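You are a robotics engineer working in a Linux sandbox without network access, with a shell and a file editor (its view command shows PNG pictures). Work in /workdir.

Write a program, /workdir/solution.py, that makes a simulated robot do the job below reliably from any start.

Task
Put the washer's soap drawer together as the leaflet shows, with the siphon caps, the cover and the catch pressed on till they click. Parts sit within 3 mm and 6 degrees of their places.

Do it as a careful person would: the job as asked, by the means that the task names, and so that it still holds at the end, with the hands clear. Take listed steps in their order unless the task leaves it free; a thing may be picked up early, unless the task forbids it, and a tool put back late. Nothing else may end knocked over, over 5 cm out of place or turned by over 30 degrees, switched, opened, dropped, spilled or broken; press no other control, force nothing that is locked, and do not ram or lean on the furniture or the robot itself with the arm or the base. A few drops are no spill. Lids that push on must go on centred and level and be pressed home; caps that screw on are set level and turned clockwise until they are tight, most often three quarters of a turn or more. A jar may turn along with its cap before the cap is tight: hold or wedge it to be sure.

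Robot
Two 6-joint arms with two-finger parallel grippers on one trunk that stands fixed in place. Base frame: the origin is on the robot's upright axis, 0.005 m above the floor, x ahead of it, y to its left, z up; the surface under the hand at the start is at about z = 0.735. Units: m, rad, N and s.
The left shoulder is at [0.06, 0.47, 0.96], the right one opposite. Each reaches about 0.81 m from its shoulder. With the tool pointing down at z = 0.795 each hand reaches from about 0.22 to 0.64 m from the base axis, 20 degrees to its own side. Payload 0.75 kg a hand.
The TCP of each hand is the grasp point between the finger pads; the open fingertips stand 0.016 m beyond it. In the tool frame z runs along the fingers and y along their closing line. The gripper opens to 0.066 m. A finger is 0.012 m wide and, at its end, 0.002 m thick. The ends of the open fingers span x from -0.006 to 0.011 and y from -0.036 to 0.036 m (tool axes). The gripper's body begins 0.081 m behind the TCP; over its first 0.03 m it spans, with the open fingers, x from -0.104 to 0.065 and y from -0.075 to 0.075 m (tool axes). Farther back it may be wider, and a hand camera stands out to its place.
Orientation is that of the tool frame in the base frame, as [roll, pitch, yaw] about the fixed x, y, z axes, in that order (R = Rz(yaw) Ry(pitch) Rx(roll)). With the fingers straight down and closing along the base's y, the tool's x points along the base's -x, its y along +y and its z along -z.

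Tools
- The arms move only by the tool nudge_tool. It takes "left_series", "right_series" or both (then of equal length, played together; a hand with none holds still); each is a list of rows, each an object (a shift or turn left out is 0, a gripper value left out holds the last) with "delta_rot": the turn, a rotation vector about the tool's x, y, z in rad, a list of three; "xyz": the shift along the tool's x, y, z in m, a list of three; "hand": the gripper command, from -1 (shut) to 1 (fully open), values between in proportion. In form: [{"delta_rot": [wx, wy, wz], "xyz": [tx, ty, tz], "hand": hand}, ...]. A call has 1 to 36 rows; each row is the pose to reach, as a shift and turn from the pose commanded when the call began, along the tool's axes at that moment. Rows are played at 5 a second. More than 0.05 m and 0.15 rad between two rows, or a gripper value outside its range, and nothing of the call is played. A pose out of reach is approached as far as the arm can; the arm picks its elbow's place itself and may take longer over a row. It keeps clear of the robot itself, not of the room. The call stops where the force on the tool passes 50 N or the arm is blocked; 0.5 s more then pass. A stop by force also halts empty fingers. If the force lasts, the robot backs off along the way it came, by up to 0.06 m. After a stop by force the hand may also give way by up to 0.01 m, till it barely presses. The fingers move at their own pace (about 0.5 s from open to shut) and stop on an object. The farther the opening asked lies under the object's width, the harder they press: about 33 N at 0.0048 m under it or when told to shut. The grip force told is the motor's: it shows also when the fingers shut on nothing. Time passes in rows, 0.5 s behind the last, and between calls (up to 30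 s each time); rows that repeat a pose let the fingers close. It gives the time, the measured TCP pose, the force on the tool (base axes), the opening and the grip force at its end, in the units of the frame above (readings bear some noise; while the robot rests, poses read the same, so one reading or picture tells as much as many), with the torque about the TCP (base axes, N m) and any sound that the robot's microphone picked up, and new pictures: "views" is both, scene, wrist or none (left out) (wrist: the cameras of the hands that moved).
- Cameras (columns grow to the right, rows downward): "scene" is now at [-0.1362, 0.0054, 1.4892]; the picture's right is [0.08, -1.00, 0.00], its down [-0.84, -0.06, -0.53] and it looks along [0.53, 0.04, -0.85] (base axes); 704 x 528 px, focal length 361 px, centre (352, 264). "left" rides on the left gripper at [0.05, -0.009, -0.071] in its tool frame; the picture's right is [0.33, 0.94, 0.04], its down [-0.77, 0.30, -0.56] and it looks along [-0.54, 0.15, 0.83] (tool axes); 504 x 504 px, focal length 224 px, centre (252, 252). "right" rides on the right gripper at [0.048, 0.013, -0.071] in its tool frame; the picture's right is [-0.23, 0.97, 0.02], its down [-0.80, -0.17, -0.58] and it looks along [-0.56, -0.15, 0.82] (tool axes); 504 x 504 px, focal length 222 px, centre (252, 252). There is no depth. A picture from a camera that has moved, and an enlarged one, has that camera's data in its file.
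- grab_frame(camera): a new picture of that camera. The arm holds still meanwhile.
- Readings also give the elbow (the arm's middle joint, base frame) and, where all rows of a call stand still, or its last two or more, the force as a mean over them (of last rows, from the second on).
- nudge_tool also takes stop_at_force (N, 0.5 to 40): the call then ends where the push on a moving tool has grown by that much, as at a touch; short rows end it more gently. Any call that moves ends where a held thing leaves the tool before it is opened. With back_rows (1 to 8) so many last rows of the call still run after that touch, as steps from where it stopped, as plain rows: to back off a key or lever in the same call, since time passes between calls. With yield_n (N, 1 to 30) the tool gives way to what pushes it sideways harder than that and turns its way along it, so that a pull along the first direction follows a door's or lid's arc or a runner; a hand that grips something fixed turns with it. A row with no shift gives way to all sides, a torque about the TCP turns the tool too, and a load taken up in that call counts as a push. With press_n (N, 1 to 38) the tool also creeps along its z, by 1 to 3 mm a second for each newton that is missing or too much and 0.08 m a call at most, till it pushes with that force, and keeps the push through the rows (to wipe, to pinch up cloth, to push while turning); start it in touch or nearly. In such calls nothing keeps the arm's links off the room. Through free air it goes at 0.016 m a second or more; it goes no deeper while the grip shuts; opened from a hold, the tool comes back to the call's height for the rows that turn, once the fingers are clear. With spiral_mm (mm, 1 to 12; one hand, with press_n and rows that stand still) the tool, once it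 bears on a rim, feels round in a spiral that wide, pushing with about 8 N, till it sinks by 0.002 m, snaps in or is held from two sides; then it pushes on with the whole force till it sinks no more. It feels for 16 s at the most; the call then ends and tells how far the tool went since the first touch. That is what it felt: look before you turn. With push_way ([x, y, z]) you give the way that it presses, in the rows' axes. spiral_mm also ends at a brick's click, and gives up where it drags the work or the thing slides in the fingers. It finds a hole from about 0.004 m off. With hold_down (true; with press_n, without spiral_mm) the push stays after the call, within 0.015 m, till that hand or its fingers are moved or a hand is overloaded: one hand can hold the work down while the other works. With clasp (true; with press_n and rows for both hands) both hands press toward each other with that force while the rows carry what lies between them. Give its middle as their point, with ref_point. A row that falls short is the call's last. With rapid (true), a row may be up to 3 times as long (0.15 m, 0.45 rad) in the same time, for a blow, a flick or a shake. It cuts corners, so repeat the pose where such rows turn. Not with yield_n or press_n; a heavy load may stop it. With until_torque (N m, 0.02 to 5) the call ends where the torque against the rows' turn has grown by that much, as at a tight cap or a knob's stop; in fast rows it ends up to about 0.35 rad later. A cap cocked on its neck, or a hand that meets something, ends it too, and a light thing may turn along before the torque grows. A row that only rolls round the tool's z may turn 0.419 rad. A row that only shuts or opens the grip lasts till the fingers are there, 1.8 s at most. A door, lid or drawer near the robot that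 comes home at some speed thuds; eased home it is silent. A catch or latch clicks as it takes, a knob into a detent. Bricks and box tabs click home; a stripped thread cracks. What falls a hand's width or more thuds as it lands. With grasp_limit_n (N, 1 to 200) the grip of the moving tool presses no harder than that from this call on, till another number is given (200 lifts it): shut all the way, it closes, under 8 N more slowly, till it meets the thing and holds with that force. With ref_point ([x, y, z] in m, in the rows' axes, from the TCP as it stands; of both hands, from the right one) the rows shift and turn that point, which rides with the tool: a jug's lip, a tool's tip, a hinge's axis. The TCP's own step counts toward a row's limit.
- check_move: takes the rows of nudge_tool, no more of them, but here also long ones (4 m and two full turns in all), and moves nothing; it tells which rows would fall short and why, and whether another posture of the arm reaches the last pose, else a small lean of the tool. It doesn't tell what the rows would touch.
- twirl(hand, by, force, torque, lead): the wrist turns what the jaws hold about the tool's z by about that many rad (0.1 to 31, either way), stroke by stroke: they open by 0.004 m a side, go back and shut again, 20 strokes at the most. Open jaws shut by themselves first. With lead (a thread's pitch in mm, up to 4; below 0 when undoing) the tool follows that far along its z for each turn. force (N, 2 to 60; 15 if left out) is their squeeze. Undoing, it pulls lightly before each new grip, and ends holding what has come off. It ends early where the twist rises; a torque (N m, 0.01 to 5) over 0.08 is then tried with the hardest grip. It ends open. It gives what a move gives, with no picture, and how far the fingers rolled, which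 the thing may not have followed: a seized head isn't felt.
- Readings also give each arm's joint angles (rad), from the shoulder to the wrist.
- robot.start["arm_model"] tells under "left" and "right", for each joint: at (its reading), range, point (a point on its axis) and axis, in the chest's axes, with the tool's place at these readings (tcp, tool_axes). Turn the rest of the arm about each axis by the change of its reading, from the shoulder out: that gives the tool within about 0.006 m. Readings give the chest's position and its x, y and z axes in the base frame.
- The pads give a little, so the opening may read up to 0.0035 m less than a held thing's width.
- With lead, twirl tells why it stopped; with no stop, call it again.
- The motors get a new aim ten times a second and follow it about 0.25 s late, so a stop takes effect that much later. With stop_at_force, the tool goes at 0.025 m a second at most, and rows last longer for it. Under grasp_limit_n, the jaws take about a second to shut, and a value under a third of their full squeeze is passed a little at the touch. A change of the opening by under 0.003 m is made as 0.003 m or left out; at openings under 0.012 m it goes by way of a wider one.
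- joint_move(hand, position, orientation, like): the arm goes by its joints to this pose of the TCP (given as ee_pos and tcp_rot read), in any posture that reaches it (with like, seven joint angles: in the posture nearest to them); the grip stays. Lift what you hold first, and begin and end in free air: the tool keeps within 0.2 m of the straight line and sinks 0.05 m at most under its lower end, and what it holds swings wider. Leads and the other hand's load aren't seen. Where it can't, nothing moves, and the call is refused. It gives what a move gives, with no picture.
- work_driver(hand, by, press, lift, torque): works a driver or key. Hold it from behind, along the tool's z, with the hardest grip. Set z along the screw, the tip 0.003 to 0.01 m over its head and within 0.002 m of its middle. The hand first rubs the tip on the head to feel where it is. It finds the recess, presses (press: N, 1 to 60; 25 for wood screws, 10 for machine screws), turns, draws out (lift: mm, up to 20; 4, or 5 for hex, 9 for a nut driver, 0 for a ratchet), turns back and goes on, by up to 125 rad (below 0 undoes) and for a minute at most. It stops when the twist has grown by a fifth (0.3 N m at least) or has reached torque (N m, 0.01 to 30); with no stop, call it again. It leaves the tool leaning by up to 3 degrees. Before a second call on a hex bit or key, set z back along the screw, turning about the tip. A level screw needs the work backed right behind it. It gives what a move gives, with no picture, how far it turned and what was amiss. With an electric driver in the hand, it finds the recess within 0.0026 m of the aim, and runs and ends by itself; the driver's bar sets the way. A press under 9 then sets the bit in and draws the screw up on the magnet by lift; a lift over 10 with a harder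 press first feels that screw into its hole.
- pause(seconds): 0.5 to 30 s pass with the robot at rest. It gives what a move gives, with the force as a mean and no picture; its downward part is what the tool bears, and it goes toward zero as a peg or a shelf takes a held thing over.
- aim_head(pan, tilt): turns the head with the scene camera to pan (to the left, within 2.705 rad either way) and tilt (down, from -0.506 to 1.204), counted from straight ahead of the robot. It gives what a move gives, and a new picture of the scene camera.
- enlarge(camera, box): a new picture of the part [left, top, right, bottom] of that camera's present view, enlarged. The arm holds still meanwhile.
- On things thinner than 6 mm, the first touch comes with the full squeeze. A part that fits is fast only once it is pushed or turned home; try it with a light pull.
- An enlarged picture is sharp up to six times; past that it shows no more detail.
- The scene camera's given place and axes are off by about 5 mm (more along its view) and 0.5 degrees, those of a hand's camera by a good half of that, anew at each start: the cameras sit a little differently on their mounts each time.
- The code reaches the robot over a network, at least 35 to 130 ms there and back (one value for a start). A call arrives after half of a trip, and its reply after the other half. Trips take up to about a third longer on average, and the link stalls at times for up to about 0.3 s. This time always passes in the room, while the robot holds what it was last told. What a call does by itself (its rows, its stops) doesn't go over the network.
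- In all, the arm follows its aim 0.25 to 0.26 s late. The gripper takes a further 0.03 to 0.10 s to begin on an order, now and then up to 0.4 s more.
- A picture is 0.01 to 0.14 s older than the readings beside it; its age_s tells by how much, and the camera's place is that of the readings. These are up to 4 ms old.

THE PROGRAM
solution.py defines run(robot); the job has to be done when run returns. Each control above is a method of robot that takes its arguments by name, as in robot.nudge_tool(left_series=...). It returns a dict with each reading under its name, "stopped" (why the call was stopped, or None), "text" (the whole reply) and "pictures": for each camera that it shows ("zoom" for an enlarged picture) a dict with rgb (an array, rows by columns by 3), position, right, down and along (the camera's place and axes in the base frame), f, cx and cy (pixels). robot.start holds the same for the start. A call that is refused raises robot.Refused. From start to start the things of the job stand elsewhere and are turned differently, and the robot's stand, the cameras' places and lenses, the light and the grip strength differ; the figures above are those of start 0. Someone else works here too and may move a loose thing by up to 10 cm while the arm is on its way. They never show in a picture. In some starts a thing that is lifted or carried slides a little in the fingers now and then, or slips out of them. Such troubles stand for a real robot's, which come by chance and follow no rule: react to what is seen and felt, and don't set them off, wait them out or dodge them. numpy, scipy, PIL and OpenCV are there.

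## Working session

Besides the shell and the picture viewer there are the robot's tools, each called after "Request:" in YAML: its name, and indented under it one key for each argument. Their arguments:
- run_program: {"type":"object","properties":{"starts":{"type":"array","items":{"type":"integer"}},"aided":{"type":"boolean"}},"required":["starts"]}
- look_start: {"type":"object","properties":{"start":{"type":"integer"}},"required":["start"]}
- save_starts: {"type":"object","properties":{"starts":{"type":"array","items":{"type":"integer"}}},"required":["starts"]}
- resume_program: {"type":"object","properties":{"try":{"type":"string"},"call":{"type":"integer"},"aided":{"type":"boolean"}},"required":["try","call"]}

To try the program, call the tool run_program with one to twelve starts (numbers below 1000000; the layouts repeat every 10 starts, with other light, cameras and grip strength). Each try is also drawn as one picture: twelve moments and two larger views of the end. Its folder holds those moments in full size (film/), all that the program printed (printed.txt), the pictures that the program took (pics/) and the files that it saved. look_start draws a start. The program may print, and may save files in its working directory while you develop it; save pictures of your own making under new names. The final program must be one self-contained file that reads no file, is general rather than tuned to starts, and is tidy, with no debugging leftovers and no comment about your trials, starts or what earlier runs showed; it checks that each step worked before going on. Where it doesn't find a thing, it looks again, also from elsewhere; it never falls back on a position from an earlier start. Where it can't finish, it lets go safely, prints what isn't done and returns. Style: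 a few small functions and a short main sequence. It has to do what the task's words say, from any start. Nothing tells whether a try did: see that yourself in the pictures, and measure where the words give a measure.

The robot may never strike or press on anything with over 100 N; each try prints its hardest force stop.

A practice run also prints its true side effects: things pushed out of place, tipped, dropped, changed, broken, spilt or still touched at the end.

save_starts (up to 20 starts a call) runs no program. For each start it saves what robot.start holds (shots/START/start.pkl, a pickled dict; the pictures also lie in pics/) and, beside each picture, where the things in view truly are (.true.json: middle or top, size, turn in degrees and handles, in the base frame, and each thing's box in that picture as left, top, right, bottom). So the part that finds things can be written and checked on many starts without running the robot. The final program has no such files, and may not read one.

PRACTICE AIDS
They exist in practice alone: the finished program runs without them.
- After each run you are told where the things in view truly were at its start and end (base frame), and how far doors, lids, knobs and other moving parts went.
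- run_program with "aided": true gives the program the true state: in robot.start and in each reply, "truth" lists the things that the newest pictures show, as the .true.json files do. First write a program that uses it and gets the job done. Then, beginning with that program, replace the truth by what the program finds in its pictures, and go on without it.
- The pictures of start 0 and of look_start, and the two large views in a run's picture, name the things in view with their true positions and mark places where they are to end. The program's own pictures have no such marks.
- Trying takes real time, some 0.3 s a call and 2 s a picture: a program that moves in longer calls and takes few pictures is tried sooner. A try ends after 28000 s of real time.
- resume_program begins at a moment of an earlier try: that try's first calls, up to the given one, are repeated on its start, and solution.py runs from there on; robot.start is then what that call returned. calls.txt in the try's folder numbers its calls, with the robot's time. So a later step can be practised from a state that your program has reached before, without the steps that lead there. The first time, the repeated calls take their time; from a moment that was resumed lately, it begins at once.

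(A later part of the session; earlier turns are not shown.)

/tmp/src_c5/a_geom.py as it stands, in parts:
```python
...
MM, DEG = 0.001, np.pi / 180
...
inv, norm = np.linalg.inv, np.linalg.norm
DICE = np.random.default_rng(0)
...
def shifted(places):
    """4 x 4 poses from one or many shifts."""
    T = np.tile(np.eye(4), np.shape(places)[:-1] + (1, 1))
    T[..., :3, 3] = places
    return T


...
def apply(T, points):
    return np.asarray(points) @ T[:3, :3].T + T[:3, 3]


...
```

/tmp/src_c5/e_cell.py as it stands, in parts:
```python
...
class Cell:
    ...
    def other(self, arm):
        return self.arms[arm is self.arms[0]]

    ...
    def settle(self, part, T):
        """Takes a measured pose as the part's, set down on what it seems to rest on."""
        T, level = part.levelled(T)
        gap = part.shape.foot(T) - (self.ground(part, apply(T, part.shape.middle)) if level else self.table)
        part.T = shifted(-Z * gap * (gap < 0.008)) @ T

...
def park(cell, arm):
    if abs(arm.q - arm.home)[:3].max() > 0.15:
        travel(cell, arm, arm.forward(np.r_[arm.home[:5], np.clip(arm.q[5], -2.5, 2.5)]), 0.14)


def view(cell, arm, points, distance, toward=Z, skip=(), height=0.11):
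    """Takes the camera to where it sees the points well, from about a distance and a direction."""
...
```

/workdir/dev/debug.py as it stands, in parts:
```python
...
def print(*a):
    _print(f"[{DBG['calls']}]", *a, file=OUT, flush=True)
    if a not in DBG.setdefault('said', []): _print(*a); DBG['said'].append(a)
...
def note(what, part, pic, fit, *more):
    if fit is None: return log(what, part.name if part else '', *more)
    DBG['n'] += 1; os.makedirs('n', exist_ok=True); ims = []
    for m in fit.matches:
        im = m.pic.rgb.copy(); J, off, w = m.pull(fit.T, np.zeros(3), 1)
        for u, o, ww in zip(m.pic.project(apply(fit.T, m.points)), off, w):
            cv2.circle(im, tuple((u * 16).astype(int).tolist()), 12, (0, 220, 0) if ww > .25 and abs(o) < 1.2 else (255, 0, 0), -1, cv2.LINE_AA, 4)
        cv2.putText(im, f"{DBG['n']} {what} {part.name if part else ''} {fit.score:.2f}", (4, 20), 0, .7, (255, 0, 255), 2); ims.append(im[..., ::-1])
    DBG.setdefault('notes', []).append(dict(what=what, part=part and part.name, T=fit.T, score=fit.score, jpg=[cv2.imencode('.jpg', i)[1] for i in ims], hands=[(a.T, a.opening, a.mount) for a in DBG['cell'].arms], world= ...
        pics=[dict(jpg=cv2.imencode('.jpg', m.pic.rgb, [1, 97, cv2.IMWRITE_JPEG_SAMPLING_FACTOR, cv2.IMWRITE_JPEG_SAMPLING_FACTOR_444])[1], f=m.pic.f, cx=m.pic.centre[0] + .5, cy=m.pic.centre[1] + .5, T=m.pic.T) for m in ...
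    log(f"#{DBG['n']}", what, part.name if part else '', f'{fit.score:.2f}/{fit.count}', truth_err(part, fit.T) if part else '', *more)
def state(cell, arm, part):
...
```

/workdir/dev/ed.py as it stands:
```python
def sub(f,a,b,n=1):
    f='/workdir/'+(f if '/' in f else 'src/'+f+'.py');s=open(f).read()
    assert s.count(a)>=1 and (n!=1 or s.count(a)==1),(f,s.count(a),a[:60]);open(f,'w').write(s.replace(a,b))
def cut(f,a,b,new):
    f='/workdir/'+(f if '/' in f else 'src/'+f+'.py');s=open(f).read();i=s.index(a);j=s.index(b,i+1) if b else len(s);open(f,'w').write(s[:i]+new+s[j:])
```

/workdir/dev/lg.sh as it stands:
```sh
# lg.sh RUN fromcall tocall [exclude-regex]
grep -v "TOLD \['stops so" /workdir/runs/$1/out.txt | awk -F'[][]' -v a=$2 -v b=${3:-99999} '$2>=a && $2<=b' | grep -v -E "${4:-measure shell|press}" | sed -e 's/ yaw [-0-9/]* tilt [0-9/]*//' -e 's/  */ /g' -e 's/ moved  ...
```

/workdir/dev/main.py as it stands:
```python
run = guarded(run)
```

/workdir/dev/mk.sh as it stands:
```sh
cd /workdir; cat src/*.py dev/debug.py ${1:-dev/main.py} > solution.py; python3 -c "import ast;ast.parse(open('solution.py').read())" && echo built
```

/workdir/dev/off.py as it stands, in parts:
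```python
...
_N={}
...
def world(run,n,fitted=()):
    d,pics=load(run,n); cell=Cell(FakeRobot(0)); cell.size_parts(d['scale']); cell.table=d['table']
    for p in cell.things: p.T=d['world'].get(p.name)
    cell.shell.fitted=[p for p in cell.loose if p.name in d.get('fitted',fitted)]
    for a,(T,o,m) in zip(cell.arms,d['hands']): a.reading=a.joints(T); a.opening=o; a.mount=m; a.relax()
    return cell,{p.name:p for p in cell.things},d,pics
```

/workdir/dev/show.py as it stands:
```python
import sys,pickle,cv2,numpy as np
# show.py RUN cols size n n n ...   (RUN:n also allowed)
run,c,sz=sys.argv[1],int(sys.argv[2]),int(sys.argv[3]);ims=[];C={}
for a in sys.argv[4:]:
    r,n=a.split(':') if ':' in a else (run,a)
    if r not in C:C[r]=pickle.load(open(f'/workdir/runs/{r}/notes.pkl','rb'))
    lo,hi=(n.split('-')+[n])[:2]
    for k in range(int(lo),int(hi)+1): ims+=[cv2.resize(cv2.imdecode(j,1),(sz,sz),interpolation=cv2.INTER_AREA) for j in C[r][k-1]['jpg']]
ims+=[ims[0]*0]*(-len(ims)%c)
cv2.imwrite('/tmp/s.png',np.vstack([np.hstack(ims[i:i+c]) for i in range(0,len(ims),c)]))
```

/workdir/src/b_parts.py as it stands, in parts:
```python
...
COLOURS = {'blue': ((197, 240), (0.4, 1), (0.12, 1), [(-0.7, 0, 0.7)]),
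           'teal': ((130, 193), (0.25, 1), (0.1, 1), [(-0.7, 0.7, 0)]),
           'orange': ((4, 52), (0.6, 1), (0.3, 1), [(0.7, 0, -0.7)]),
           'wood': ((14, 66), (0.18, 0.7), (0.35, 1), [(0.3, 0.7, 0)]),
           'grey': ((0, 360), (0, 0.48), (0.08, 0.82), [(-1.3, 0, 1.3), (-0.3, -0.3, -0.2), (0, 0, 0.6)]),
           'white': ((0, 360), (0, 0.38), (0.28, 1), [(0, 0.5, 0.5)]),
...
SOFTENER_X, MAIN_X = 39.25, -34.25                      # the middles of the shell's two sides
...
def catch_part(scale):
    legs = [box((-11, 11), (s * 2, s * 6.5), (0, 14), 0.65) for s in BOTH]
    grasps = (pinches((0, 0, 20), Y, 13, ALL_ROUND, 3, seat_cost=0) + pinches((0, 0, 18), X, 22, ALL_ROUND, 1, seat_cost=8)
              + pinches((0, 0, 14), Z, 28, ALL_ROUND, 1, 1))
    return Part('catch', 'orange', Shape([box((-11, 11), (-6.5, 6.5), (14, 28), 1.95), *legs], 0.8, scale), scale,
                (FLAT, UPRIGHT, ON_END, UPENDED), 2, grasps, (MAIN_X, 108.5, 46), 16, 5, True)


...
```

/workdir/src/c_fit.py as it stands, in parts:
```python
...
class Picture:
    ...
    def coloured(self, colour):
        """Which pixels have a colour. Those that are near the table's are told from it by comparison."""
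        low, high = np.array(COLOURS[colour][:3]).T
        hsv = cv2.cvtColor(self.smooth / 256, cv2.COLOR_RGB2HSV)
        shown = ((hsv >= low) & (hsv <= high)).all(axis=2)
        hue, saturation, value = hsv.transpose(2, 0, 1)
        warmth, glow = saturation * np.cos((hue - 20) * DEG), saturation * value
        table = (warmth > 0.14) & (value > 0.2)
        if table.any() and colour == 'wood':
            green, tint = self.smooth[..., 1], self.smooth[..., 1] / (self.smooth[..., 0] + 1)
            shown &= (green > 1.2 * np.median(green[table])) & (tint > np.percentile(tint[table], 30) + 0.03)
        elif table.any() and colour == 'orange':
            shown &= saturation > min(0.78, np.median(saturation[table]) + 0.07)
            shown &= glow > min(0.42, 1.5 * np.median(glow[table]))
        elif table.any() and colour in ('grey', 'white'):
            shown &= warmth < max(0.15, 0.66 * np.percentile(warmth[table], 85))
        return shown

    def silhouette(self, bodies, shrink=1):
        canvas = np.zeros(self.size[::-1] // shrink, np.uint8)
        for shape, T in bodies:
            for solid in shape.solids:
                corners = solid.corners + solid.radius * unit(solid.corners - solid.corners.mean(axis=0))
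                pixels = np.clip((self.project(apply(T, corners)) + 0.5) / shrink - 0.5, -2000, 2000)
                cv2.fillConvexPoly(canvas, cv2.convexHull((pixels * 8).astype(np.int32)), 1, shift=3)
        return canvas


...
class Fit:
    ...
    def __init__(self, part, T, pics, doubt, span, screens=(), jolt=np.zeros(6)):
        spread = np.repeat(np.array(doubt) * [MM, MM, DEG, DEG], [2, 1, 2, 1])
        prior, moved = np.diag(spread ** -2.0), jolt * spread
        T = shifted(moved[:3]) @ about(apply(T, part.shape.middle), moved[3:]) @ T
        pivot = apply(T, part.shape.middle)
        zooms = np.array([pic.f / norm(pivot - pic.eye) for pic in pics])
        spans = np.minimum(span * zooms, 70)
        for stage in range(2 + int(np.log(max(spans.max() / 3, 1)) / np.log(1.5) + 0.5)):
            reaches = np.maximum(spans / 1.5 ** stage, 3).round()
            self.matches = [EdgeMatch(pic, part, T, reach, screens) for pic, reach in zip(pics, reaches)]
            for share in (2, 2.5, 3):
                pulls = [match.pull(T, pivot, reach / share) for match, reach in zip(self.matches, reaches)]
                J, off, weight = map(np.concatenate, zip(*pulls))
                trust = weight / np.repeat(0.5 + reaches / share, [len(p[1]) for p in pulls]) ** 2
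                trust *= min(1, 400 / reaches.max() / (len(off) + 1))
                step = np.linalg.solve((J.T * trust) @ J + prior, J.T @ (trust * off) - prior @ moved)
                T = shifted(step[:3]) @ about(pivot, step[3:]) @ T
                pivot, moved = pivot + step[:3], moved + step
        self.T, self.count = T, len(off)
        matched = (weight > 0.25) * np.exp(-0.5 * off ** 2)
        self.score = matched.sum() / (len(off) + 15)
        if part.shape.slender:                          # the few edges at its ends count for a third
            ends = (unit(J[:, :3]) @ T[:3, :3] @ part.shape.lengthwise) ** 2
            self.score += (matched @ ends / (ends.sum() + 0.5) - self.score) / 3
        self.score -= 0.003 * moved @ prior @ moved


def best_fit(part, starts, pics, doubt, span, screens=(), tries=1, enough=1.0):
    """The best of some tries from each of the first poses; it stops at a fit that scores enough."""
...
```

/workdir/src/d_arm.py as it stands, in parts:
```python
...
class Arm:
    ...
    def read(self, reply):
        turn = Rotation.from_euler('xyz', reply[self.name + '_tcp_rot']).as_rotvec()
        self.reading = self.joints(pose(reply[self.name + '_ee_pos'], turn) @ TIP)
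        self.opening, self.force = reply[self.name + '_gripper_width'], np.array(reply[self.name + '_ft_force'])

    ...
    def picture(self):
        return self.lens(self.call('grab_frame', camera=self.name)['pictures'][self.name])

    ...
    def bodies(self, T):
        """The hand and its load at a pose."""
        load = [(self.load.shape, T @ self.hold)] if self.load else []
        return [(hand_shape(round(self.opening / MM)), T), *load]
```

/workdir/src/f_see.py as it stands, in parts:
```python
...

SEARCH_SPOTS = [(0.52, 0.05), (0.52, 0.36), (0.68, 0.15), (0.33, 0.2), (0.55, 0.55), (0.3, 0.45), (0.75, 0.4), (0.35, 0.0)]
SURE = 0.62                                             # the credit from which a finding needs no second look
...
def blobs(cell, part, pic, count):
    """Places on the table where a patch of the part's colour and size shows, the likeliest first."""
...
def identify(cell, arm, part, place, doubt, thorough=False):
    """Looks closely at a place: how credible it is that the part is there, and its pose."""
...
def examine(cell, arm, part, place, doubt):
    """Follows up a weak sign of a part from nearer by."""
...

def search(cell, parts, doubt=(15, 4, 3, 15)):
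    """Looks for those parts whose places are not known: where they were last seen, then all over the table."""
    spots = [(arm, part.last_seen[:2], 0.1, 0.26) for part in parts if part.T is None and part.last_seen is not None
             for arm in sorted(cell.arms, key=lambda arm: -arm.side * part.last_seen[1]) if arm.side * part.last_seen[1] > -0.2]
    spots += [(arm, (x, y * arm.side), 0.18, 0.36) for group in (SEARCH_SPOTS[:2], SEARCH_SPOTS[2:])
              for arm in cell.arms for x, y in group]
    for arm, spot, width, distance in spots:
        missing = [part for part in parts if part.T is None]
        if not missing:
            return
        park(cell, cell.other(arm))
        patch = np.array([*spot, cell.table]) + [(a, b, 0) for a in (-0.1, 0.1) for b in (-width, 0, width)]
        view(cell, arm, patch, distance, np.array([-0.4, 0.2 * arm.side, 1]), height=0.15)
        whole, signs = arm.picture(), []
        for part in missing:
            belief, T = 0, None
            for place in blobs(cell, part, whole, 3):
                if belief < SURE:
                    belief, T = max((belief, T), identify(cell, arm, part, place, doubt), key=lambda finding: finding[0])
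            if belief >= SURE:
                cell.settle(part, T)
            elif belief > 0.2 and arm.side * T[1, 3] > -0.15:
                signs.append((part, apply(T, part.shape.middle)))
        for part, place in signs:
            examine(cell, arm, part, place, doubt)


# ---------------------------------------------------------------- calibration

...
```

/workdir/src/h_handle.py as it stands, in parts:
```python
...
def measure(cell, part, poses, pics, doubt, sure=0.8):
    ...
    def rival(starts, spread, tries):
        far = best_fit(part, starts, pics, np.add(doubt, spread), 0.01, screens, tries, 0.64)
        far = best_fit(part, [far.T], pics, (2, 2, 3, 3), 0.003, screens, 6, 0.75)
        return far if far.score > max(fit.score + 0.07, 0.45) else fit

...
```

View /tmp/s.png

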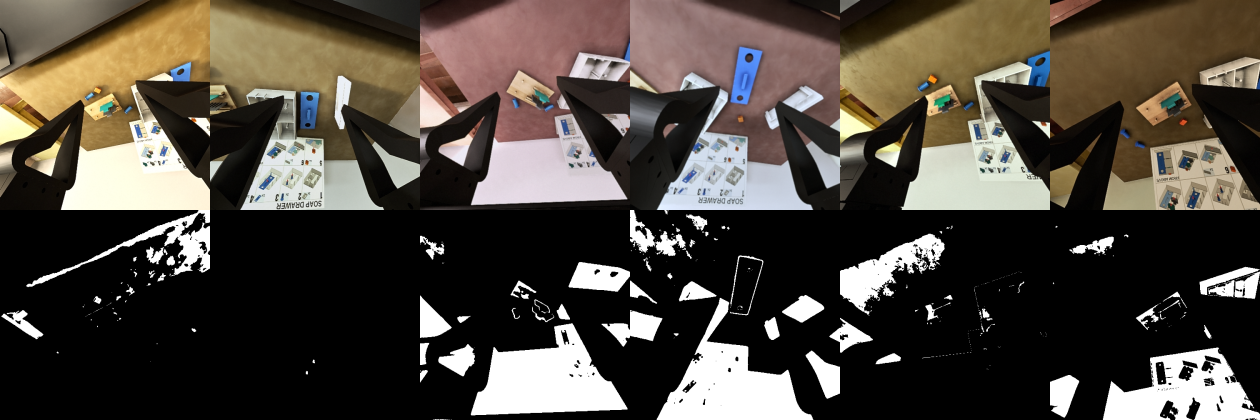

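```bash
cd /workdir && python3 - <<'E'
exec(open('/workdir/dev/ed.py').read())
cut('c_fit',"        table = (warmth > 0.14)","    def silhouette","""        warm = warmth[(warmth > 0.14) & (value > 0.2)]
        neutral = warmth < max(0.15, 0.64 * np.percentile(warm, 85) if warm.size else 0)
        table = ~neutral & (value > 0.2)
        if colour in ('grey', 'white'):
            shown &= neutral
        elif colour == 'wood' and table.any():
            green, tint = self.smooth[..., 1], self.smooth[..., 1] / (self.smooth[..., 0] + 1)
            shown &= (green * tint > 1.4 * np.median((green * tint)[table]))
        elif colour == 'orange' and table.any():
            shown &= saturation > min(0.86, np.median(saturation[table]) + 0.08)
            shown &= glow > min(0.5, 1.5 * np.median(glow[table]))
        return shown

""")
E
python3 dev/coltest.py; sed -i 's/shown &= (green \* tint > 1.4 \* np.median((green \* tint)\[table\]))/shown \&= green > 1.35 * np.median(green[table])/' src/c_fit.py;  python3 dev/coltest.py | grep -E "wood|board"
```

```text
FP wood [0.003, 0.118, 0.183, 0.261] 177
FP grey [0.0, 0.0, 0.006, 0.064] 178
FP white [0.0, 0.0, 0.0, 0.064] 178
FP orange [0.0, 0.0, 0.0, 0.0] 179
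gate 79 [0.61 0.64 0.67 0.75 0.77 0.78 0.79 0.79] [173. 115. 168. 129.]
comb 82 [0.24 0.54 0.61 0.62 0.63 0.63 0.63 0.64] [177. 105. 155. 156.]
catch 62 [0.11 0.13 0.14 0.25 0.32 0.58 0.7  0.73] [109. 169. 139. 129.]
board 83 [0.42 0.46 0.48 0.49 0.51 0.51 0.51 0.53] [158. 109. 136. 179.]
shell 33 [0.55 0.75 0.76 0.77 0.79 0.8  0.8  0.8 ] [115. 130. 153. 159.]
cover 74 [0.6  0.62 0.68 0.68 0.74 0.74 0.76 0.85] [144. 138. 126. 135.]
front 36 [0.69 0.7  0.71 0.75 0.79 0.87 0.87 0.89] [120. 158. 135. 129.]
FP wood [0.0, 0.096, 0.167, 0.31] 177
board 83 [0.43 0.46 0.47 0.48 0.48 0.48 0.5  0.51] [136. 158. 176. 179.]
```

```bash
cd /workdir && python3 - <<'E'
exec(open('/workdir/dev/ed.py').read())
sub('c_fit',"""            green, tint = self.smooth[..., 1], self.smooth[..., 1] / (self.smooth[..., 0] + 1)
            shown &= green > 1.35 * np.median(green[table])""","""            shown &= self.smooth[..., 1] > 1.33 * np.median(self.smooth[table, 1])""")
sub('f_see',"SEARCH_SPOTS = [(0.52, 0.05), (0.52, 0.36), (0.68, 0.15), (0.33, 0.2), (0.55, 0.55), (0.3, 0.45), (0.75, 0.4), (0.35, 0.0)]",
"""SEARCH_ROUNDS = ([(0.52, 0.05), (0.52, 0.36)], [(0.68, 0.15), (0.33, 0.2)],
                 [(0.55, 0.55), (0.3, 0.45), (0.75, 0.4), (0.35, 0.0)])""")
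cut('f_see',"def search(","# ---------------------------------------------------------------- calibration",'''def scan(cell, arm, parts, doubt, spot, width):
    """Looks for the missing parts around a spot; returns the weak signs of those that it did not find for sure."""
    missing, signs = [part for part in parts if part.T is None], []
    if not missing:
        return []
    park(cell, cell.other(arm))
    patch = np.array([*spot, cell.table]) + [(a, b, 0) for a in (-0.1, 0.1) for b in (-width, 0, width)]
    view(cell, arm, patch, 0.16 + 1.1 * width, DICE.normal([-0.4, 0.2 * arm.side, 1], 0.12), height=0.15)
    whole = arm.picture()
    for part in missing:
        for place in blobs(cell, part, whole, 3):
            belief, T = identify(cell, arm, part, place, doubt)
            if belief >= SURE:
                cell.settle(part, T)
                break
            if belief > 0.2 and arm.side * T[1, 3] > -0.15:
                signs.append((belief, arm, part, apply(T, part.shape.middle)))
    return signs


def search(cell, parts, doubt=(15, 4, 3, 15)):
    """Looks for those parts whose places are not known: where they were last seen, then all over the table."""
    traces = [part.last_seen[:2] for part in parts if part.T is None and part.last_seen is not None]
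    rounds = [[(arm, spot, 0.1)] for spot in traces
              for arm in sorted(cell.arms, key=lambda arm: -arm.side * spot[1]) if arm.side * spot[1] > -0.2]
    rounds += [[(arm, (x, y * arm.side), 0.18) for arm in cell.arms for x, y in spots] for spots in SEARCH_ROUNDS]
    for looks in rounds:
        signs = [sign for arm, spot, width in looks for sign in scan(cell, arm, parts, doubt, spot, width)]
        for _, arm, part, place in sorted(signs, key=lambda sign: -sign[0]):
            if part.T is None:
                examine(cell, arm, part, place, doubt)


''')
E
grep -h -B4 "comb does not let" runs/033_start53/out.txt | cut -c1-170; grep -h -B3 "shell has moved" runs/033_start43/out.txt | cut -c1-170;  grep -c "sight catch" runs/033*/out.txt | awk -F: '$2>15'; sh dev/mk.sh
```

```text
[258] station  7.11 7.28
[258] plan comb left 6.77 12 [(0, 1, 5.5, 44, [0.41, -0.08]), (0, 1, 1.2, 45, [0.38, 0.13])]
[261] #86 measure comb 0.56/417 err[-3 -5 -2] yaw 95/96 tilt 0/0 moved [ 2.75 -0.07  0.14] [ 0.02  0.05 -0.3 ]
[263] #87 measure comb 0.56/418 err[-4 -5 -2] yaw 95/96 tilt 0/0 moved [-0.06  0.17  0.08] [ 0.13 -0.2  -0.01]
[266] Setback: the comb does not let the fingers get around it.
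[115] steer  [ 0.    0.   24.64] [ 0.5 -0.6 23.2  0.3 -0.   0. ] [-2.4 -5.1  1.5]
[116] steer  [ 0.    0.   13.21] [ 1.5 -0.4 11.9  0.  -0.2  0. ] [-4.9 -7.4  2.4]
[118] #45 measure shell 0.69/89 err[-111  -11   -5] yaw -81/-81 tilt 1/0 moved [-108.76   -7.58   -4.01] [-0.05  1.38 -0.05]
[118] Setback: the shell has moved.
runs/033_start43/out.txt:18
built
```

Request:
run_program:
  starts: [55,57,58,59,177,178,120,172,164,61]
  aided: true

```text
start 55: the program ran to its end; ended at 1658 s after 759 calls; force stops 0; side effects: none; picture: runs/038_start55/film.png
truly, at the start (base frame, m): soap drawer shell middle [0.5, -0.073, 0.772], turned 68.0 degrees; liquid gate middle [0.338, -0.315, 0.786], turned -85.0 degrees; powder comb middle [0.413, -0.303, 0.786], turned 96.0 degrees; drawer front middle [0.528, 0.296, 0.782], turned 83.0 degrees; siphon cap middle [0.593, -0.262, 0.754], turned -6.0 degrees; siphon cap middle [0.594, -0.411, 0.754], turned -38.0 degrees; softener cover middle [0.565, 0.095, 0.756], turned -108.0 degrees; drawer catch middle [0.633, -0.168, 0.75], turned 170.0 degrees; slotted board middle [0.389, -0.343, 0.756], turned -84.0 degrees
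truly, at the end (base frame, m): soap drawer shell middle [0.357, -0.052, 0.772], turned 158.0 degrees; liquid gate middle [0.37, -0.107, 0.781], turned -22.0 degrees; powder comb middle [0.399, -0.036, 0.781], turned -22.0 degrees; drawer front middle [0.528, 0.296, 0.782], turned 83.0 degrees; siphon cap middle [0.306, -0.082, 0.771], turned -14.0 degrees; softener cover middle [0.324, -0.037, 0.805], turned 158.0 degrees; drawer catch middle [0.36, -0.139, 0.753], turned 12.0 degrees; slotted board middle [0.389, -0.343, 0.756], turned -84.0 degrees
Setback: the catch is not on its seat.
Setback: the catch lies where no hand gets at it.
Not done: catch, front.

start 57: the program ran to its end; ended at 1195 s after 696 calls; force stops 0; side effects: none; picture: runs/038_start57/film.png
truly, at the start (base frame, m): soap drawer shell middle [0.549, -0.011, 0.781], turned 69.0 degrees; liquid gate middle [0.544, -0.208, 0.796], turned 44.0 degrees; powder comb middle [0.58, -0.234, 0.796], turned 33.0 degrees; drawer front middle [0.464, 0.357, 0.791], turned 150.0 degrees; siphon cap middle [0.578, -0.319, 0.765], turned -36.0 degrees; siphon cap middle [0.653, -0.178, 0.76], turned 38.0 degrees; softener cover middle [0.401, 0.153, 0.762], turned 93.0 degrees; drawer catch middle [0.599, 0.19, 0.755], turned 114.0 degrees; slotted board middle [0.536, -0.259, 0.762], turned -136.0 degrees
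truly, at the end (base frame, m): soap drawer shell middle [0.333, 0.062, 0.781], turned 108.0 degrees; liquid gate middle [0.294, 0.011, 0.79], turned -72.0 degrees; powder comb middle [0.376, 0.038, 0.79], turned 108.0 degrees; drawer front middle [0.45, 0.1, 0.791], turned 108.0 degrees; softener cover middle [0.322, 0.101, 0.817], turned 108.0 degrees; drawer catch middle [0.238, -0.007, 0.811], turned 107.0 degrees; slotted board middle [0.536, -0.259, 0.762], turned -137.0 degrees
Setback: the rear cap does not lie as planned.
Setback: the shell has moved.
The soap drawer is assembled.

start 58: the program ran to its end; ended at 886 s after 516 calls; force stops 0; side effects: none; picture: runs/038_start58/film.png
truly, at the start (base frame, m): soap drawer shell middle [0.548, 0.033, 0.771], turned 95.0 degrees; liquid gate middle [0.485, -0.208, 0.786], turned 101.0 degrees; powder comb middle [0.523, -0.202, 0.786], turned 99.0 degrees; drawer front middle [0.432, 0.297, 0.781], turned 15.0 degrees; siphon cap middle [0.581, -0.095, 0.749], turned 51.0 degrees; siphon cap middle [0.419, -0.273, 0.749], turned 168.0 degrees; softener cover middle [0.522, 0.171, 0.751], turned -84.0 degrees; drawer catch middle [0.398, -0.222, 0.745], turned 129.0 degrees; slotted board middle [0.524, -0.243, 0.751], turned -79.0 degrees
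truly, at the end (base frame, m): soap drawer shell middle [0.318, -0.031, 0.771], turned 95.0 degrees; liquid gate middle [0.268, -0.071, 0.78], turned 95.0 degrees; powder comb middle [0.354, -0.064, 0.78], turned 95.0 degrees; drawer front middle [0.442, -0.022, 0.781], turned 95.0 degrees; softener cover middle [0.316, 0.011, 0.808], turned -85.0 degrees; drawer catch middle [0.208, -0.076, 0.801], turned -86.0 degrees; slotted board middle [0.523, -0.244, 0.751], turned -79.0 degrees
Setback: the gate does not lie as planned.
Setback: the front does not lie as planned.
The soap drawer is assembled.

start 59: the program ran to its end; ended at 1144 s after 676 calls; force stops 0; side effects: none; picture: runs/038_start59/film.png
truly, at the start (base frame, m): soap drawer shell middle [0.438, -0.07, 0.774], turned 91.0 degrees; liquid gate middle [0.544, -0.312, 0.789], turned 80.0 degrees; powder comb middle [0.605, -0.323, 0.789], turned 80.0 degrees; drawer front middle [0.624, 0.291, 0.784], turned 7.0 degrees; siphon cap middle [0.636, -0.156, 0.753], turned 22.0 degrees; siphon cap middle [0.42, -0.464, 0.753], turned -54.0 degrees; softener cover middle [0.444, 0.092, 0.755], turned -92.0 degrees; drawer catch middle [0.598, -0.022, 0.748], turned -81.0 degrees; slotted board middle [0.567, -0.358, 0.755], turned -100.0 degrees
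truly, at the end (base frame, m): soap drawer shell middle [0.365, -0.057, 0.774], turned 89.0 degrees; liquid gate middle [0.311, -0.092, 0.783], turned -91.0 degrees; powder comb middle [0.397, -0.093, 0.783], turned 89.0 degrees; drawer front middle [0.487, -0.059, 0.784], turned 89.0 degrees; siphon cap middle [0.313, -0.015, 0.772], turned -102.0 degrees; softener cover middle [0.367, -0.016, 0.81], turned -91.0 degrees; drawer catch middle [0.252, -0.091, 0.804], turned -92.0 degrees; slotted board middle [0.564, -0.358, 0.755], turned -100.0 degrees
Setback: the catch does not lie as planned.
Setback: the front does not lie as planned.
The soap drawer is assembled.

start 177: the program ran to its end; ended at 1205 s after 665 calls; force stops 0; side effects: none; picture: runs/038_start177/film.png
truly, at the start (base frame, m): soap drawer shell middle [0.549, -0.011, 0.781], turned 69.0 degrees; liquid gate middle [0.544, -0.208, 0.796], turned 44.0 degrees; powder comb middle [0.58, -0.234, 0.796], turned 33.0 degrees; drawer front middle [0.464, 0.357, 0.791], turned 150.0 degrees; siphon cap middle [0.577, -0.32, 0.765], turned -40.0 degrees; siphon cap middle [0.653, -0.184, 0.76], turned 49.0 degrees; softener cover middle [0.401, 0.153, 0.762], turned 93.0 degrees; drawer catch middle [0.599, 0.19, 0.755], turned 114.0 degrees; slotted board middle [0.536, -0.259, 0.762], turned -136.0 degrees
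truly, at the end (base frame, m): soap drawer shell middle [0.373, -0.043, 0.781], turned 99.0 degrees; liquid gate middle [0.326, -0.087, 0.79], turned 99.0 degrees; powder comb middle [0.41, -0.073, 0.79], turned 99.0 degrees; drawer front middle [0.493, -0.023, 0.791], turned 99.0 degrees; siphon cap middle [0.314, -0.011, 0.779], turned -113.0 degrees; softener cover middle [0.368, -0.002, 0.817], turned -81.0 degrees; drawer catch middle [0.268, -0.096, 0.811], turned 99.0 degrees; slotted board middle [0.536, -0.259, 0.762], turned -136.0 degrees
Setback: the views of the shell do not agree.
Setback: the left arm stopped: stopped in row 4 (left hand): the held thing left the tool; the commanded pose is now the measured one.
The soap drawer is assembled.

start 178: the program ran to its end; ended at 1046 s after 535 calls; force stops 0; side effects: none; picture: runs/038_start178/film.png
truly, at the start (base frame, m): soap drawer shell middle [0.548, 0.033, 0.771], turned 95.0 degrees; liquid gate middle [0.484, -0.208, 0.786], turned 101.0 degrees; powder comb middle [0.523, -0.202, 0.786], turned 99.0 degrees; drawer front middle [0.432, 0.297, 0.781], turned 15.0 degrees; siphon cap middle [0.582, -0.1, 0.749], turned 63.0 degrees; siphon cap middle [0.415, -0.275, 0.749], turned -175.0 degrees; softener cover middle [0.522, 0.171, 0.751], turned -84.0 degrees; drawer catch middle [0.398, -0.222, 0.745], turned 129.0 degrees; slotted board middle [0.524, -0.244, 0.751], turned -79.0 degrees
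truly, at the end (base frame, m): soap drawer shell middle [0.347, -0.019, 0.771], turned 96.0 degrees; liquid gate middle [0.298, -0.061, 0.78], turned -84.0 degrees; powder comb middle [0.384, -0.051, 0.78], turned 96.0 degrees; drawer front middle [0.432, 0.297, 0.781], turned 15.0 degrees; siphon cap middle [0.289, 0.016, 0.768], turned -80.0 degrees; softener cover middle [0.344, 0.022, 0.808], turned -84.0 degrees; drawer catch middle [0.336, -0.198, 0.753], turned -121.0 degrees; slotted board middle [0.522, -0.244, 0.751], turned -79.0 degrees
Setback: the catch does not lie as planned.
Setback: the catch is not where it was.
Not done: catch, front.

start 120: the program ran to its end; ended at 948 s after 532 calls; force stops 0; side effects: none; picture: runs/038_start120/film.png
truly, at the start (base frame, m): soap drawer shell middle [0.507, 0.119, 0.765], turned 96.0 degrees; liquid gate middle [0.471, -0.077, 0.779], turned 112.0 degrees; powder comb middle [0.505, -0.063, 0.779], turned 121.0 degrees; drawer front middle [0.575, 0.392, 0.774], turned -178.0 degrees; siphon cap middle [0.617, -0.296, 0.746], turned -67.0 degrees; siphon cap middle [0.708, -0.253, 0.746], turned -41.0 degrees; softener cover middle [0.507, 0.27, 0.748], turned -92.0 degrees; drawer catch middle [0.611, -0.035, 0.741], turned 48.0 degrees; slotted board middle [0.511, -0.102, 0.748], turned -68.0 degrees
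truly, at the end (base frame, m): soap drawer shell middle [0.325, 0.051, 0.765], turned 157.0 degrees; liquid gate middle [0.336, -0.005, 0.773], turned 157.0 degrees; powder comb middle [0.368, 0.066, 0.773], turned 157.0 degrees; drawer front middle [0.37, 0.154, 0.774], turned 157.0 degrees; siphon cap middle [0.272, 0.022, 0.763], turned -75.0 degrees; siphon cap middle [0.311, 0.113, 0.763], turned -97.0 degrees; softener cover middle [0.292, 0.068, 0.798], turned 157.0 degrees; drawer catch middle [0.315, -0.055, 0.793], turned 157.0 degrees
Setback: the front does not lie as planned.
Setback: the front is not where it was.
The soap drawer is assembled.

start 172: the program ran to its end; ended at 1089 s after 632 calls; force stops 0; side effects: none; picture: runs/038_start172/film.png
truly, at the start (base frame, m): soap drawer shell middle [0.482, -0.026, 0.774], turned 94.0 degrees; liquid gate middle [0.409, -0.236, 0.79], turned 85.0 degrees; powder comb middle [0.469, -0.249, 0.79], turned 89.0 degrees; drawer front middle [0.669, 0.178, 0.785], turned -97.0 degrees; siphon cap middle [0.611, -0.356, 0.752], turned -105.0 degrees; siphon cap middle [0.511, -0.321, 0.761], turned 88.0 degrees; softener cover middle [0.406, 0.126, 0.755], turned 95.0 degrees; slotted board middle [0.455, -0.291, 0.755], turned -93.0 degrees
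truly, at the end (base frame, m): soap drawer shell middle [0.346, -0.046, 0.774], turned 94.0 degrees; liquid gate middle [0.294, -0.086, 0.784], turned 94.0 degrees; powder comb middle [0.383, -0.08, 0.784], turned -86.0 degrees; drawer front middle [0.472, -0.038, 0.785], turned 94.0 degrees; siphon cap middle [0.4, 0.0, 0.772], turned -112.0 degrees; siphon cap middle [0.289, -0.007, 0.772], turned -88.0 degrees; softener cover middle [0.345, -0.004, 0.812], turned 94.0 degrees; drawer catch middle [0.234, -0.091, 0.805], turned -86.0 degrees; slotted board middle [0.455, -0.291, 0.755], turned -93.0 degrees
Setback: the left arm stopped: stopped in row 8 (left hand): the held thing left the tool; the commanded pose is now the measured one.
The soap drawer is assembled.

start 164: the program ran to its end; ended at 916 s after 517 calls; force stops 0; side effects: none; picture: runs/038_start164/film.png
truly, at the start (base frame, m): soap drawer shell middle [0.421, 0.024, 0.778], turned 88.0 degrees; liquid gate middle [0.431, -0.17, 0.793], turned 108.0 degrees; powder comb middle [0.471, -0.147, 0.793], turned 115.0 degrees; drawer front middle [0.602, 0.304, 0.788], turned 108.0 degrees; siphon cap middle [0.405, -0.264, 0.762], turned -102.0 degrees; siphon cap middle [0.423, -0.07, 0.757], turned 128.0 degrees; softener cover middle [0.457, 0.322, 0.76], turned -30.0 degrees; drawer catch middle [0.607, -0.111, 0.753], turned 102.0 degrees; slotted board middle [0.46, -0.197, 0.76], turned -65.0 degrees
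truly, at the end (base frame, m): soap drawer shell middle [0.349, 0.052, 0.778], turned 117.0 degrees; liquid gate middle [0.319, -0.002, 0.787], turned 117.0 degrees; powder comb middle [0.393, 0.035, 0.787], turned 117.0 degrees; drawer front middle [0.455, 0.107, 0.788], turned 118.0 degrees; siphon cap middle [0.285, 0.064, 0.776], turned 122.0 degrees; softener cover middle [0.332, 0.089, 0.814], turned -62.0 degrees; drawer catch middle [0.268, -0.029, 0.808], turned -62.0 degrees; slotted board middle [0.46, -0.197, 0.76], turned -65.0 degrees
The soap drawer is assembled.

start 61: the program ran to its end; ended at 970 s after 535 calls; force stops 0; side effects: none; picture: runs/038_start61/film.png
truly, at the start (base frame, m): soap drawer shell middle [0.475, -0.082, 0.766], turned 92.0 degrees; liquid gate middle [0.443, -0.232, 0.782], turned 91.0 degrees; powder comb middle [0.47, -0.258, 0.782], turned 85.0 degrees; drawer front middle [0.577, 0.315, 0.777], turned 89.0 degrees; siphon cap middle [0.494, -0.445, 0.745], turned 97.0 degrees; siphon cap middle [0.664, -0.323, 0.745], turned 35.0 degrees; softener cover middle [0.474, 0.117, 0.747], turned -111.0 degrees; drawer catch middle [0.578, -0.259, 0.741], turned -49.0 degrees; slotted board middle [0.46, -0.296, 0.747], turned -90.0 degrees
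truly, at the end (base frame, m): soap drawer shell middle [0.326, -0.045, 0.766], turned 92.0 degrees; liquid gate middle [0.274, -0.082, 0.776], turned 92.0 degrees; powder comb middle [0.36, -0.079, 0.776], turned 92.0 degrees; drawer front middle [0.449, -0.041, 0.777], turned 92.0 degrees; siphon cap middle [0.271, -0.006, 0.764], turned 15.0 degrees; softener cover middle [0.326, -0.004, 0.803], turned -88.0 degrees; drawer catch middle [0.215, -0.085, 0.797], turned 92.0 degrees; slotted board middle [0.46, -0.296, 0.747], turned -90.0 degrees
Setback: the front does not lie as planned.
The soap drawer is assembled.
```

```bash
cd /workdir && c=$(grep -m1 "STEP catch" runs/038_start178/out.txt | tr -d '[]' | cut -d' ' -f1); grep -E "catch" runs/038_start178/out.txt | sed -e 's/  */ /g' | cut -c1-150 | head -22; echo; grep -E "catch" runs/038_start55/out.txt | grep -v measure | sed -e 's/  */ /g' | cut -c1-130 | grep -m1 -B14 "not on its seat"
```

```text
[74] #33 identify catch 0.84/184 err[ 5 2 -1] yaw 129/129 tilt 90/90 0.842 
[405] STEP catch
[405] plan catch right 12.8 77 [(60, 0, 0.5, 0, [0.39, -0.23]), (60, 0, 0.7, 0, [0.6, -0.39]), (66, 0, 1.7, 45, [0.6, -0.39]), (66, 0, 1.2, 45, [0.34,
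[408] #139 measure catch 0.60/173 err[ 6 1 -5] yaw 130/129 tilt 84/90 moved [ 1.19 -0.94 -2.75] [ 4.94 -3.6 0.27]
[410] #140 measure catch 0.64/140 err[ 5 0 -3] yaw 129/129 tilt 77/90 moved [-0.69 -0.77 2.06] [ 2.96 -6.33 -0.68]
[410] Setback: the catch does not lie as planned.
[411] STEP catch
[411] plan catch right 7.38 41 [(66, 0, 1.5, 32, [0.39, -0.23]), (66, 0, 1.2, 45, [0.34, -0.2]), (25, 0, 0.4, 0, [0.34, -0.2]), (25, 0, 0.2, 0, [0.24,
[414] #141 measure catch 0.66/171 err[ 3 0 -3] yaw 130/129 tilt 77/90 moved [-1.68 -0.55 -3.77] [-0.12 -0.93 0.59]
[416] #142 measure catch 0.67/135 err[ 4 0 -2] yaw 129/129 tilt 92/90 moved [0.44 0.21 0.57] [-10.88 11.41 -0.67]
[416] Setback: the catch does not lie as planned.
[417] STEP catch
[417] plan catch right 13 65 [(62, 0, 0.6, 14, [0.39, -0.23]), (62, 0, 0.7, 14, [0.6, -0.39]), (67, 0, 1.7, 45, [0.6, -0.39]), (67, 0, 1.3, 45, [0.34,
[420] #143 measure catch 0.65/155 err[ 4 0 -4] yaw 129/129 tilt 91/90 moved [ 0.46 0.5 -2.62] [-0.55 1.05 -0.31]
[422] #144 measure catch 0.65/142 err[ 4 0 -3] yaw 129/129 tilt 92/90 moved [ 0.07 -0.25 1.56] [-1.79 -0.34 0.02]
[427] at grasp catch [0.62 0.87 0.05]
[428] closed catch 22.4 32.4
[430] #145 measure catch 0.60/135 err[ 6 0 -4] yaw 129/129 tilt 87/90 moved [ 1.82 -0. -1.67] [ 2.44 -1.66 -0.12]
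[433] #146 measure catch 0.61/133 err[ 4 -1 1] yaw -30/-30 tilt 91/93 moved [1.67 0.48 4.59] [1.74 1.26 0.19]
[439] STEP catch
[439] plan catch right 7.55 47 [(79, 0, 1.7, 45, [0.6, -0.39]), (79, 0, 1.2, 45, [0.34, -0.2]), (24, 0, 0.4, 0, [0.34, -0.2]), (24, 0, 0.2, 0, [0.24, 
[442] #147 measure catch 0.82/146 err[ 4 -2 0] yaw -30/-30 tilt 88/90 moved [ 0.1 -0.03 2.11] [-1.3 1.5 0.07]

[398] STEP catch
[398] plan catch right 5.61 10 [(35, 0, 1.5, 14, [0.52, -0.31]), (35, 0, 4.2, 74, [0.35, -0.16])]
[409] at grasp catch [ 0.27 -0.79 0.98]
[410] closed catch 11.2 21.1
[417] sight catch right [-1.9 0.4 45.6 0.1 1.2 -0.9] [-6.2 -2.7 3.2] TRUE [-2.2 -0.8 45. ]
[420] sight catch right [-1.5 -0.9 31.8 -0.1 0.2 0.3] [-6.9 -3.9 2.9] TRUE [-2.4 -3. 31. ]
[423] sight catch right [-0.9 1. 23.9 -0.1 -0.1 0.1] [1.7 0.4 1. ] TRUE [-0.9 -1.3 23. ]
[428] sight catch right [ 4.8 -1.9 2.7 -0.6 -4. -1.9] [-6.2 -3.3 9.8] TRUE [ 0.8 -2.8 13. ]
[430] sight catch right [ 3.7 -1.7 2.7 -0.4 -4.1 -1.9] [-6.2 -3.3 9.8] TRUE [ 0.8 -2.8 13. ]
[433] STEP catch
[437] sight catch right
[439] sight catch right
[443] sight catch right
[450] sight catch left
[450] Setback: the catch is not on its seat.
```

```bash
cd /workdir && W=150 sh dev/lg.sh 038_start178 443 540 "station|plan|STEP" | cut -c1-100; W=130 sh dev/lg.sh 038_start55 421 431 "shell"; python3 dev/show.py 038_start178 5 270 140 151-153 038_start55:$(grep -E "^\[428\].*measure catch" runs/038_start55/out.txt | sed 's/.*#\([0-9]*\) .*/\1/')
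```

```text
[444] #148 measure catch 0.77/145 err[4 -2 -1]
[449] at grasp catch [0.23 -1.71 0.18]
[450] closed catch 22.4 32.4
[452] #149 measure catch 0.64/113 err[4 -2 0]
[455] #150 measure catch 0.47/122 err[3 0 1]
[458] down [-0.8 0.94 1.84]
[465] #151 measure catch 0.53/89 err[3 -1 8]
[469] #152 measure catch 0.46/98 err[2 -1 7]
[471] #153 measure catch 0.38/129 err[2 -1 6]
[471] Setback: the catch is not where it was.
[476] #154 identify catch 0.36/94 err[7 -1 -2] 0.356 
[478] #155 identify catch 0.29/153 err[9 0 4] 0.217 
[481] #156 identify catch 0.54/148 err[5 1 -9] 0.543 
[481] #157 identify catch 0.51/145 err[4 0 -5] 0.455 anyhow
[484] #158 measure catch 0.57/94 err[3 -1 7]
[488] #159 measure catch 0.47/103 err[2 0 7]
[490] #160 measure catch 0.52/159 err[5 -1 -1]
[494] #161 measure catch 0.44/142 err[4 0 -4]
[496] #162 measure catch 0.36/143 err[3 0 -2]
[496] Setback: the catch is not where it was.
[501] #163 identify catch 0.32/149 err[3 -4 -6] 0.296 
[512] #164 identify catch 0.64/164 err[3 -2 -5] 0.636 
[517] #165 measure catch 0.51/99 err[3 -1 8]
[521] #166 measure catch 0.58/99 err[2 1 7]
[525] #167 measure catch 0.43/169 err[4 0 -1]
[529] #168 measure catch 0.49/99 err[3 -1 7]
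[533] #169 measure catch 0.60/95 err[3 1 6]
[535] Not done: catch, front.
[535] end real 941 cpu 159 clock 1046.2
[423] #136 measure catch 0.59/119 err[-2 1 3]
[423] sight catch right [-0.9 1. 23.9 -0.1 -0.1 0.1] [1.7 0.4 1.] TRUE [-0.9 -1.3 23.]
[424] steer [0. 0. 17.94] [-0.1 0.5 19. 0. 0. -0.2] [-6.3 -3.3 2.6]
[425] steer [0. 0. 14.03] [-0.2 -0.1 13.7 0. 0.1 -0.2] [-4. -2.4 2.5]
[426] steer [0. 0. 8.71] [-0.3 -0.3 13.2 -0.2 0.1 -0.2] [-6.2 -3.3 9.8]
[428] #138 measure catch 0.64/54 err[-3 2 -8]
[428] sight catch right [4.8 -1.9 2.7 -0.6 -4. -1.9] [-6.2 -3.3 9.8] TRUE [0.8 -2.8 13.]
[430] #140 measure catch 0.61/54 err[-3 2 -8]
[430] sight catch right [3.7 -1.7 2.7 -0.4 -4.1 -1.9] [-6.2 -3.3 9.8] TRUE [0.8 -2.8 13.]
```

View /tmp/s.png

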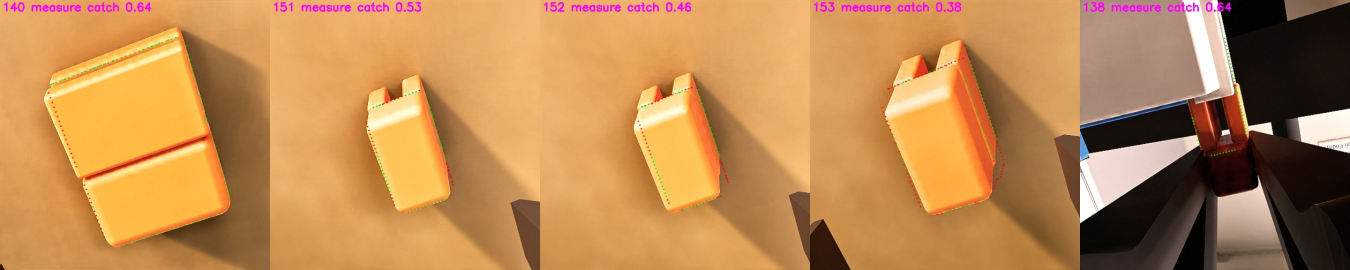

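```bash
cd /workdir && python3 - <<'E'
exec(open('/workdir/dev/ed.py').read())
sub('h_handle',"        return far if far.score > max(fit.score + 0.07, 0.45) else fit","        return far if far.score > max(fit.score + 0.08, 0.45) and far.support > fit.support else fit")
sub('c_fit',"""        self.T, self.count = T, len(off)
        matched = (weight > 0.25) * np.exp(-0.5 * off ** 2)
        self.score = matched.sum() / (len(off) + 15)""","""        matched = (weight > 0.25) * np.exp(-0.5 * off ** 2)
        self.T, self.support, self.score = T, matched.sum(), matched.sum() / (len(off) + 15)""")
sub('dev/debug.py',"{fit.count}","{sum(len(m.points) for m in fit.matches)}")
sub('b_parts',"(MAIN_X, 108.5, 46), 16, 5, True)","(MAIN_X, 108.5, 46), 16, 7.5, True)")
E
cat > dev/dirtest.py <<'E'
# dirtest.py part "dirs1" "dirs2"... : accuracy of re-measuring from a perturbed true place
exec(open('/workdir/dev/off.py').read())
name=sys.argv[1]; D=[]; rng=np.random.default_rng(0)
for run in [r[5:] for r in sorted(glob.glob('runs/03[138]_*'))]:
    rows=[(int(m[1]),np.array(m[2].split(),float)) for m in re.finditer(r'#(\d+) measure '+name+r' [\d.]+/\d+ err\[([^]]*)\]',open(f'runs/{run}/out.txt').read())]
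    rows=[r for r in rows if norm(r[1])<15]
    if not rows: continue
    for i in rng.choice(len(rows),min(len(rows),14 if run in('038_start178','038_start55') else 4),replace=False):
        cell,P,d,pics=world(run,rows[i][0]); e=rows[i][1]-np.median([r[1] for r in rows[max(0,i-6):i+7]],axis=0)
        D.append((run,P[name],shifted(-e*MM*(norm(e)>4))@d['T'],pics,cell.bodies(P[name])))
    _N.clear()
for dirs in sys.argv[2:]:
    c=D[0][1].colour; COLOURS[c]=(*COLOURS[c][:3],eval(dirs)); R=[]
    for run,p,T,pics,scr in D:
        fs=[best_fit(p,[shifted(rng.normal(0,1.2*MM,3))@T],pics,(2,2,3,3),.003,scr,5,.8) for _ in range(2)]
        R.append((fs[0].score,norm((fs[0].T-fs[1].T)[:3,3])/MM,run=='038_start178',run=='038_start55'))
    R=np.array(R); print(dirs,'score',np.percentile(R[:,0],[2,10,50]),'spread',np.percentile(R[:,1],[50,90,98]),[R[R[:,k]>0,:2].mean(0) for k in (2,3)])
E
python3 dev/dirtest.py catch "[(.7,0,-.7)]" "[(.7,0,-.7),(.3,.3,0)]" "[(.7,0,-.7),(.7,-.7,0)]" > /tmp/a.txt & python3 dev/dirtest.py catch  "[(.7,0,-.7),(.7,-.7,0),(.3,.3,0)]" "[(.7,0,-.7),(.7,-.7,0),(.5,.5,0)]" "[(1,0,-1),(1,-1,0),(.5,.5,0)]"; wait; cat /tmp/a.txt
```

```text
[(.7,0,-.7),(.7,-.7,0),(.3,.3,0)] score [0.48 0.56 0.71] spread [0.03 0.36 3.94] [array([0.68, 1.56]), array([0.68, 0.65])]
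[(.7,0,-.7),(.7,-.7,0),(.5,.5,0)] score [0.45 0.58 0.72] spread [0.04 0.19 1.55] [array([0.69, 0.39]), array([0.69, 0.3 ])]
[(1,0,-1),(1,-1,0),(.5,.5,0)] score [0.49 0.58 0.73] spread [0.04 0.14 2.19] [array([0.69, 0.1 ]), array([0.68, 0.51])]
[(.7,0,-.7)] score [0.42 0.51 0.68] spread [0.03 0.18 2.31] [array([0.51, 1.06]), array([0.67, 0.19])]
[(.7,0,-.7),(.3,.3,0)] score [0.45 0.56 0.71] spread [0.04 0.28 2.63] [array([0.66, 0.44]), array([0.68, 0.48])]
[(.7,0,-.7),(.7,-.7,0)] score [0.45 0.52 0.68] spread [0.05 0.33 3.5 ] [array([0.52, 1.46]), array([0.68, 0.1 ])]
```

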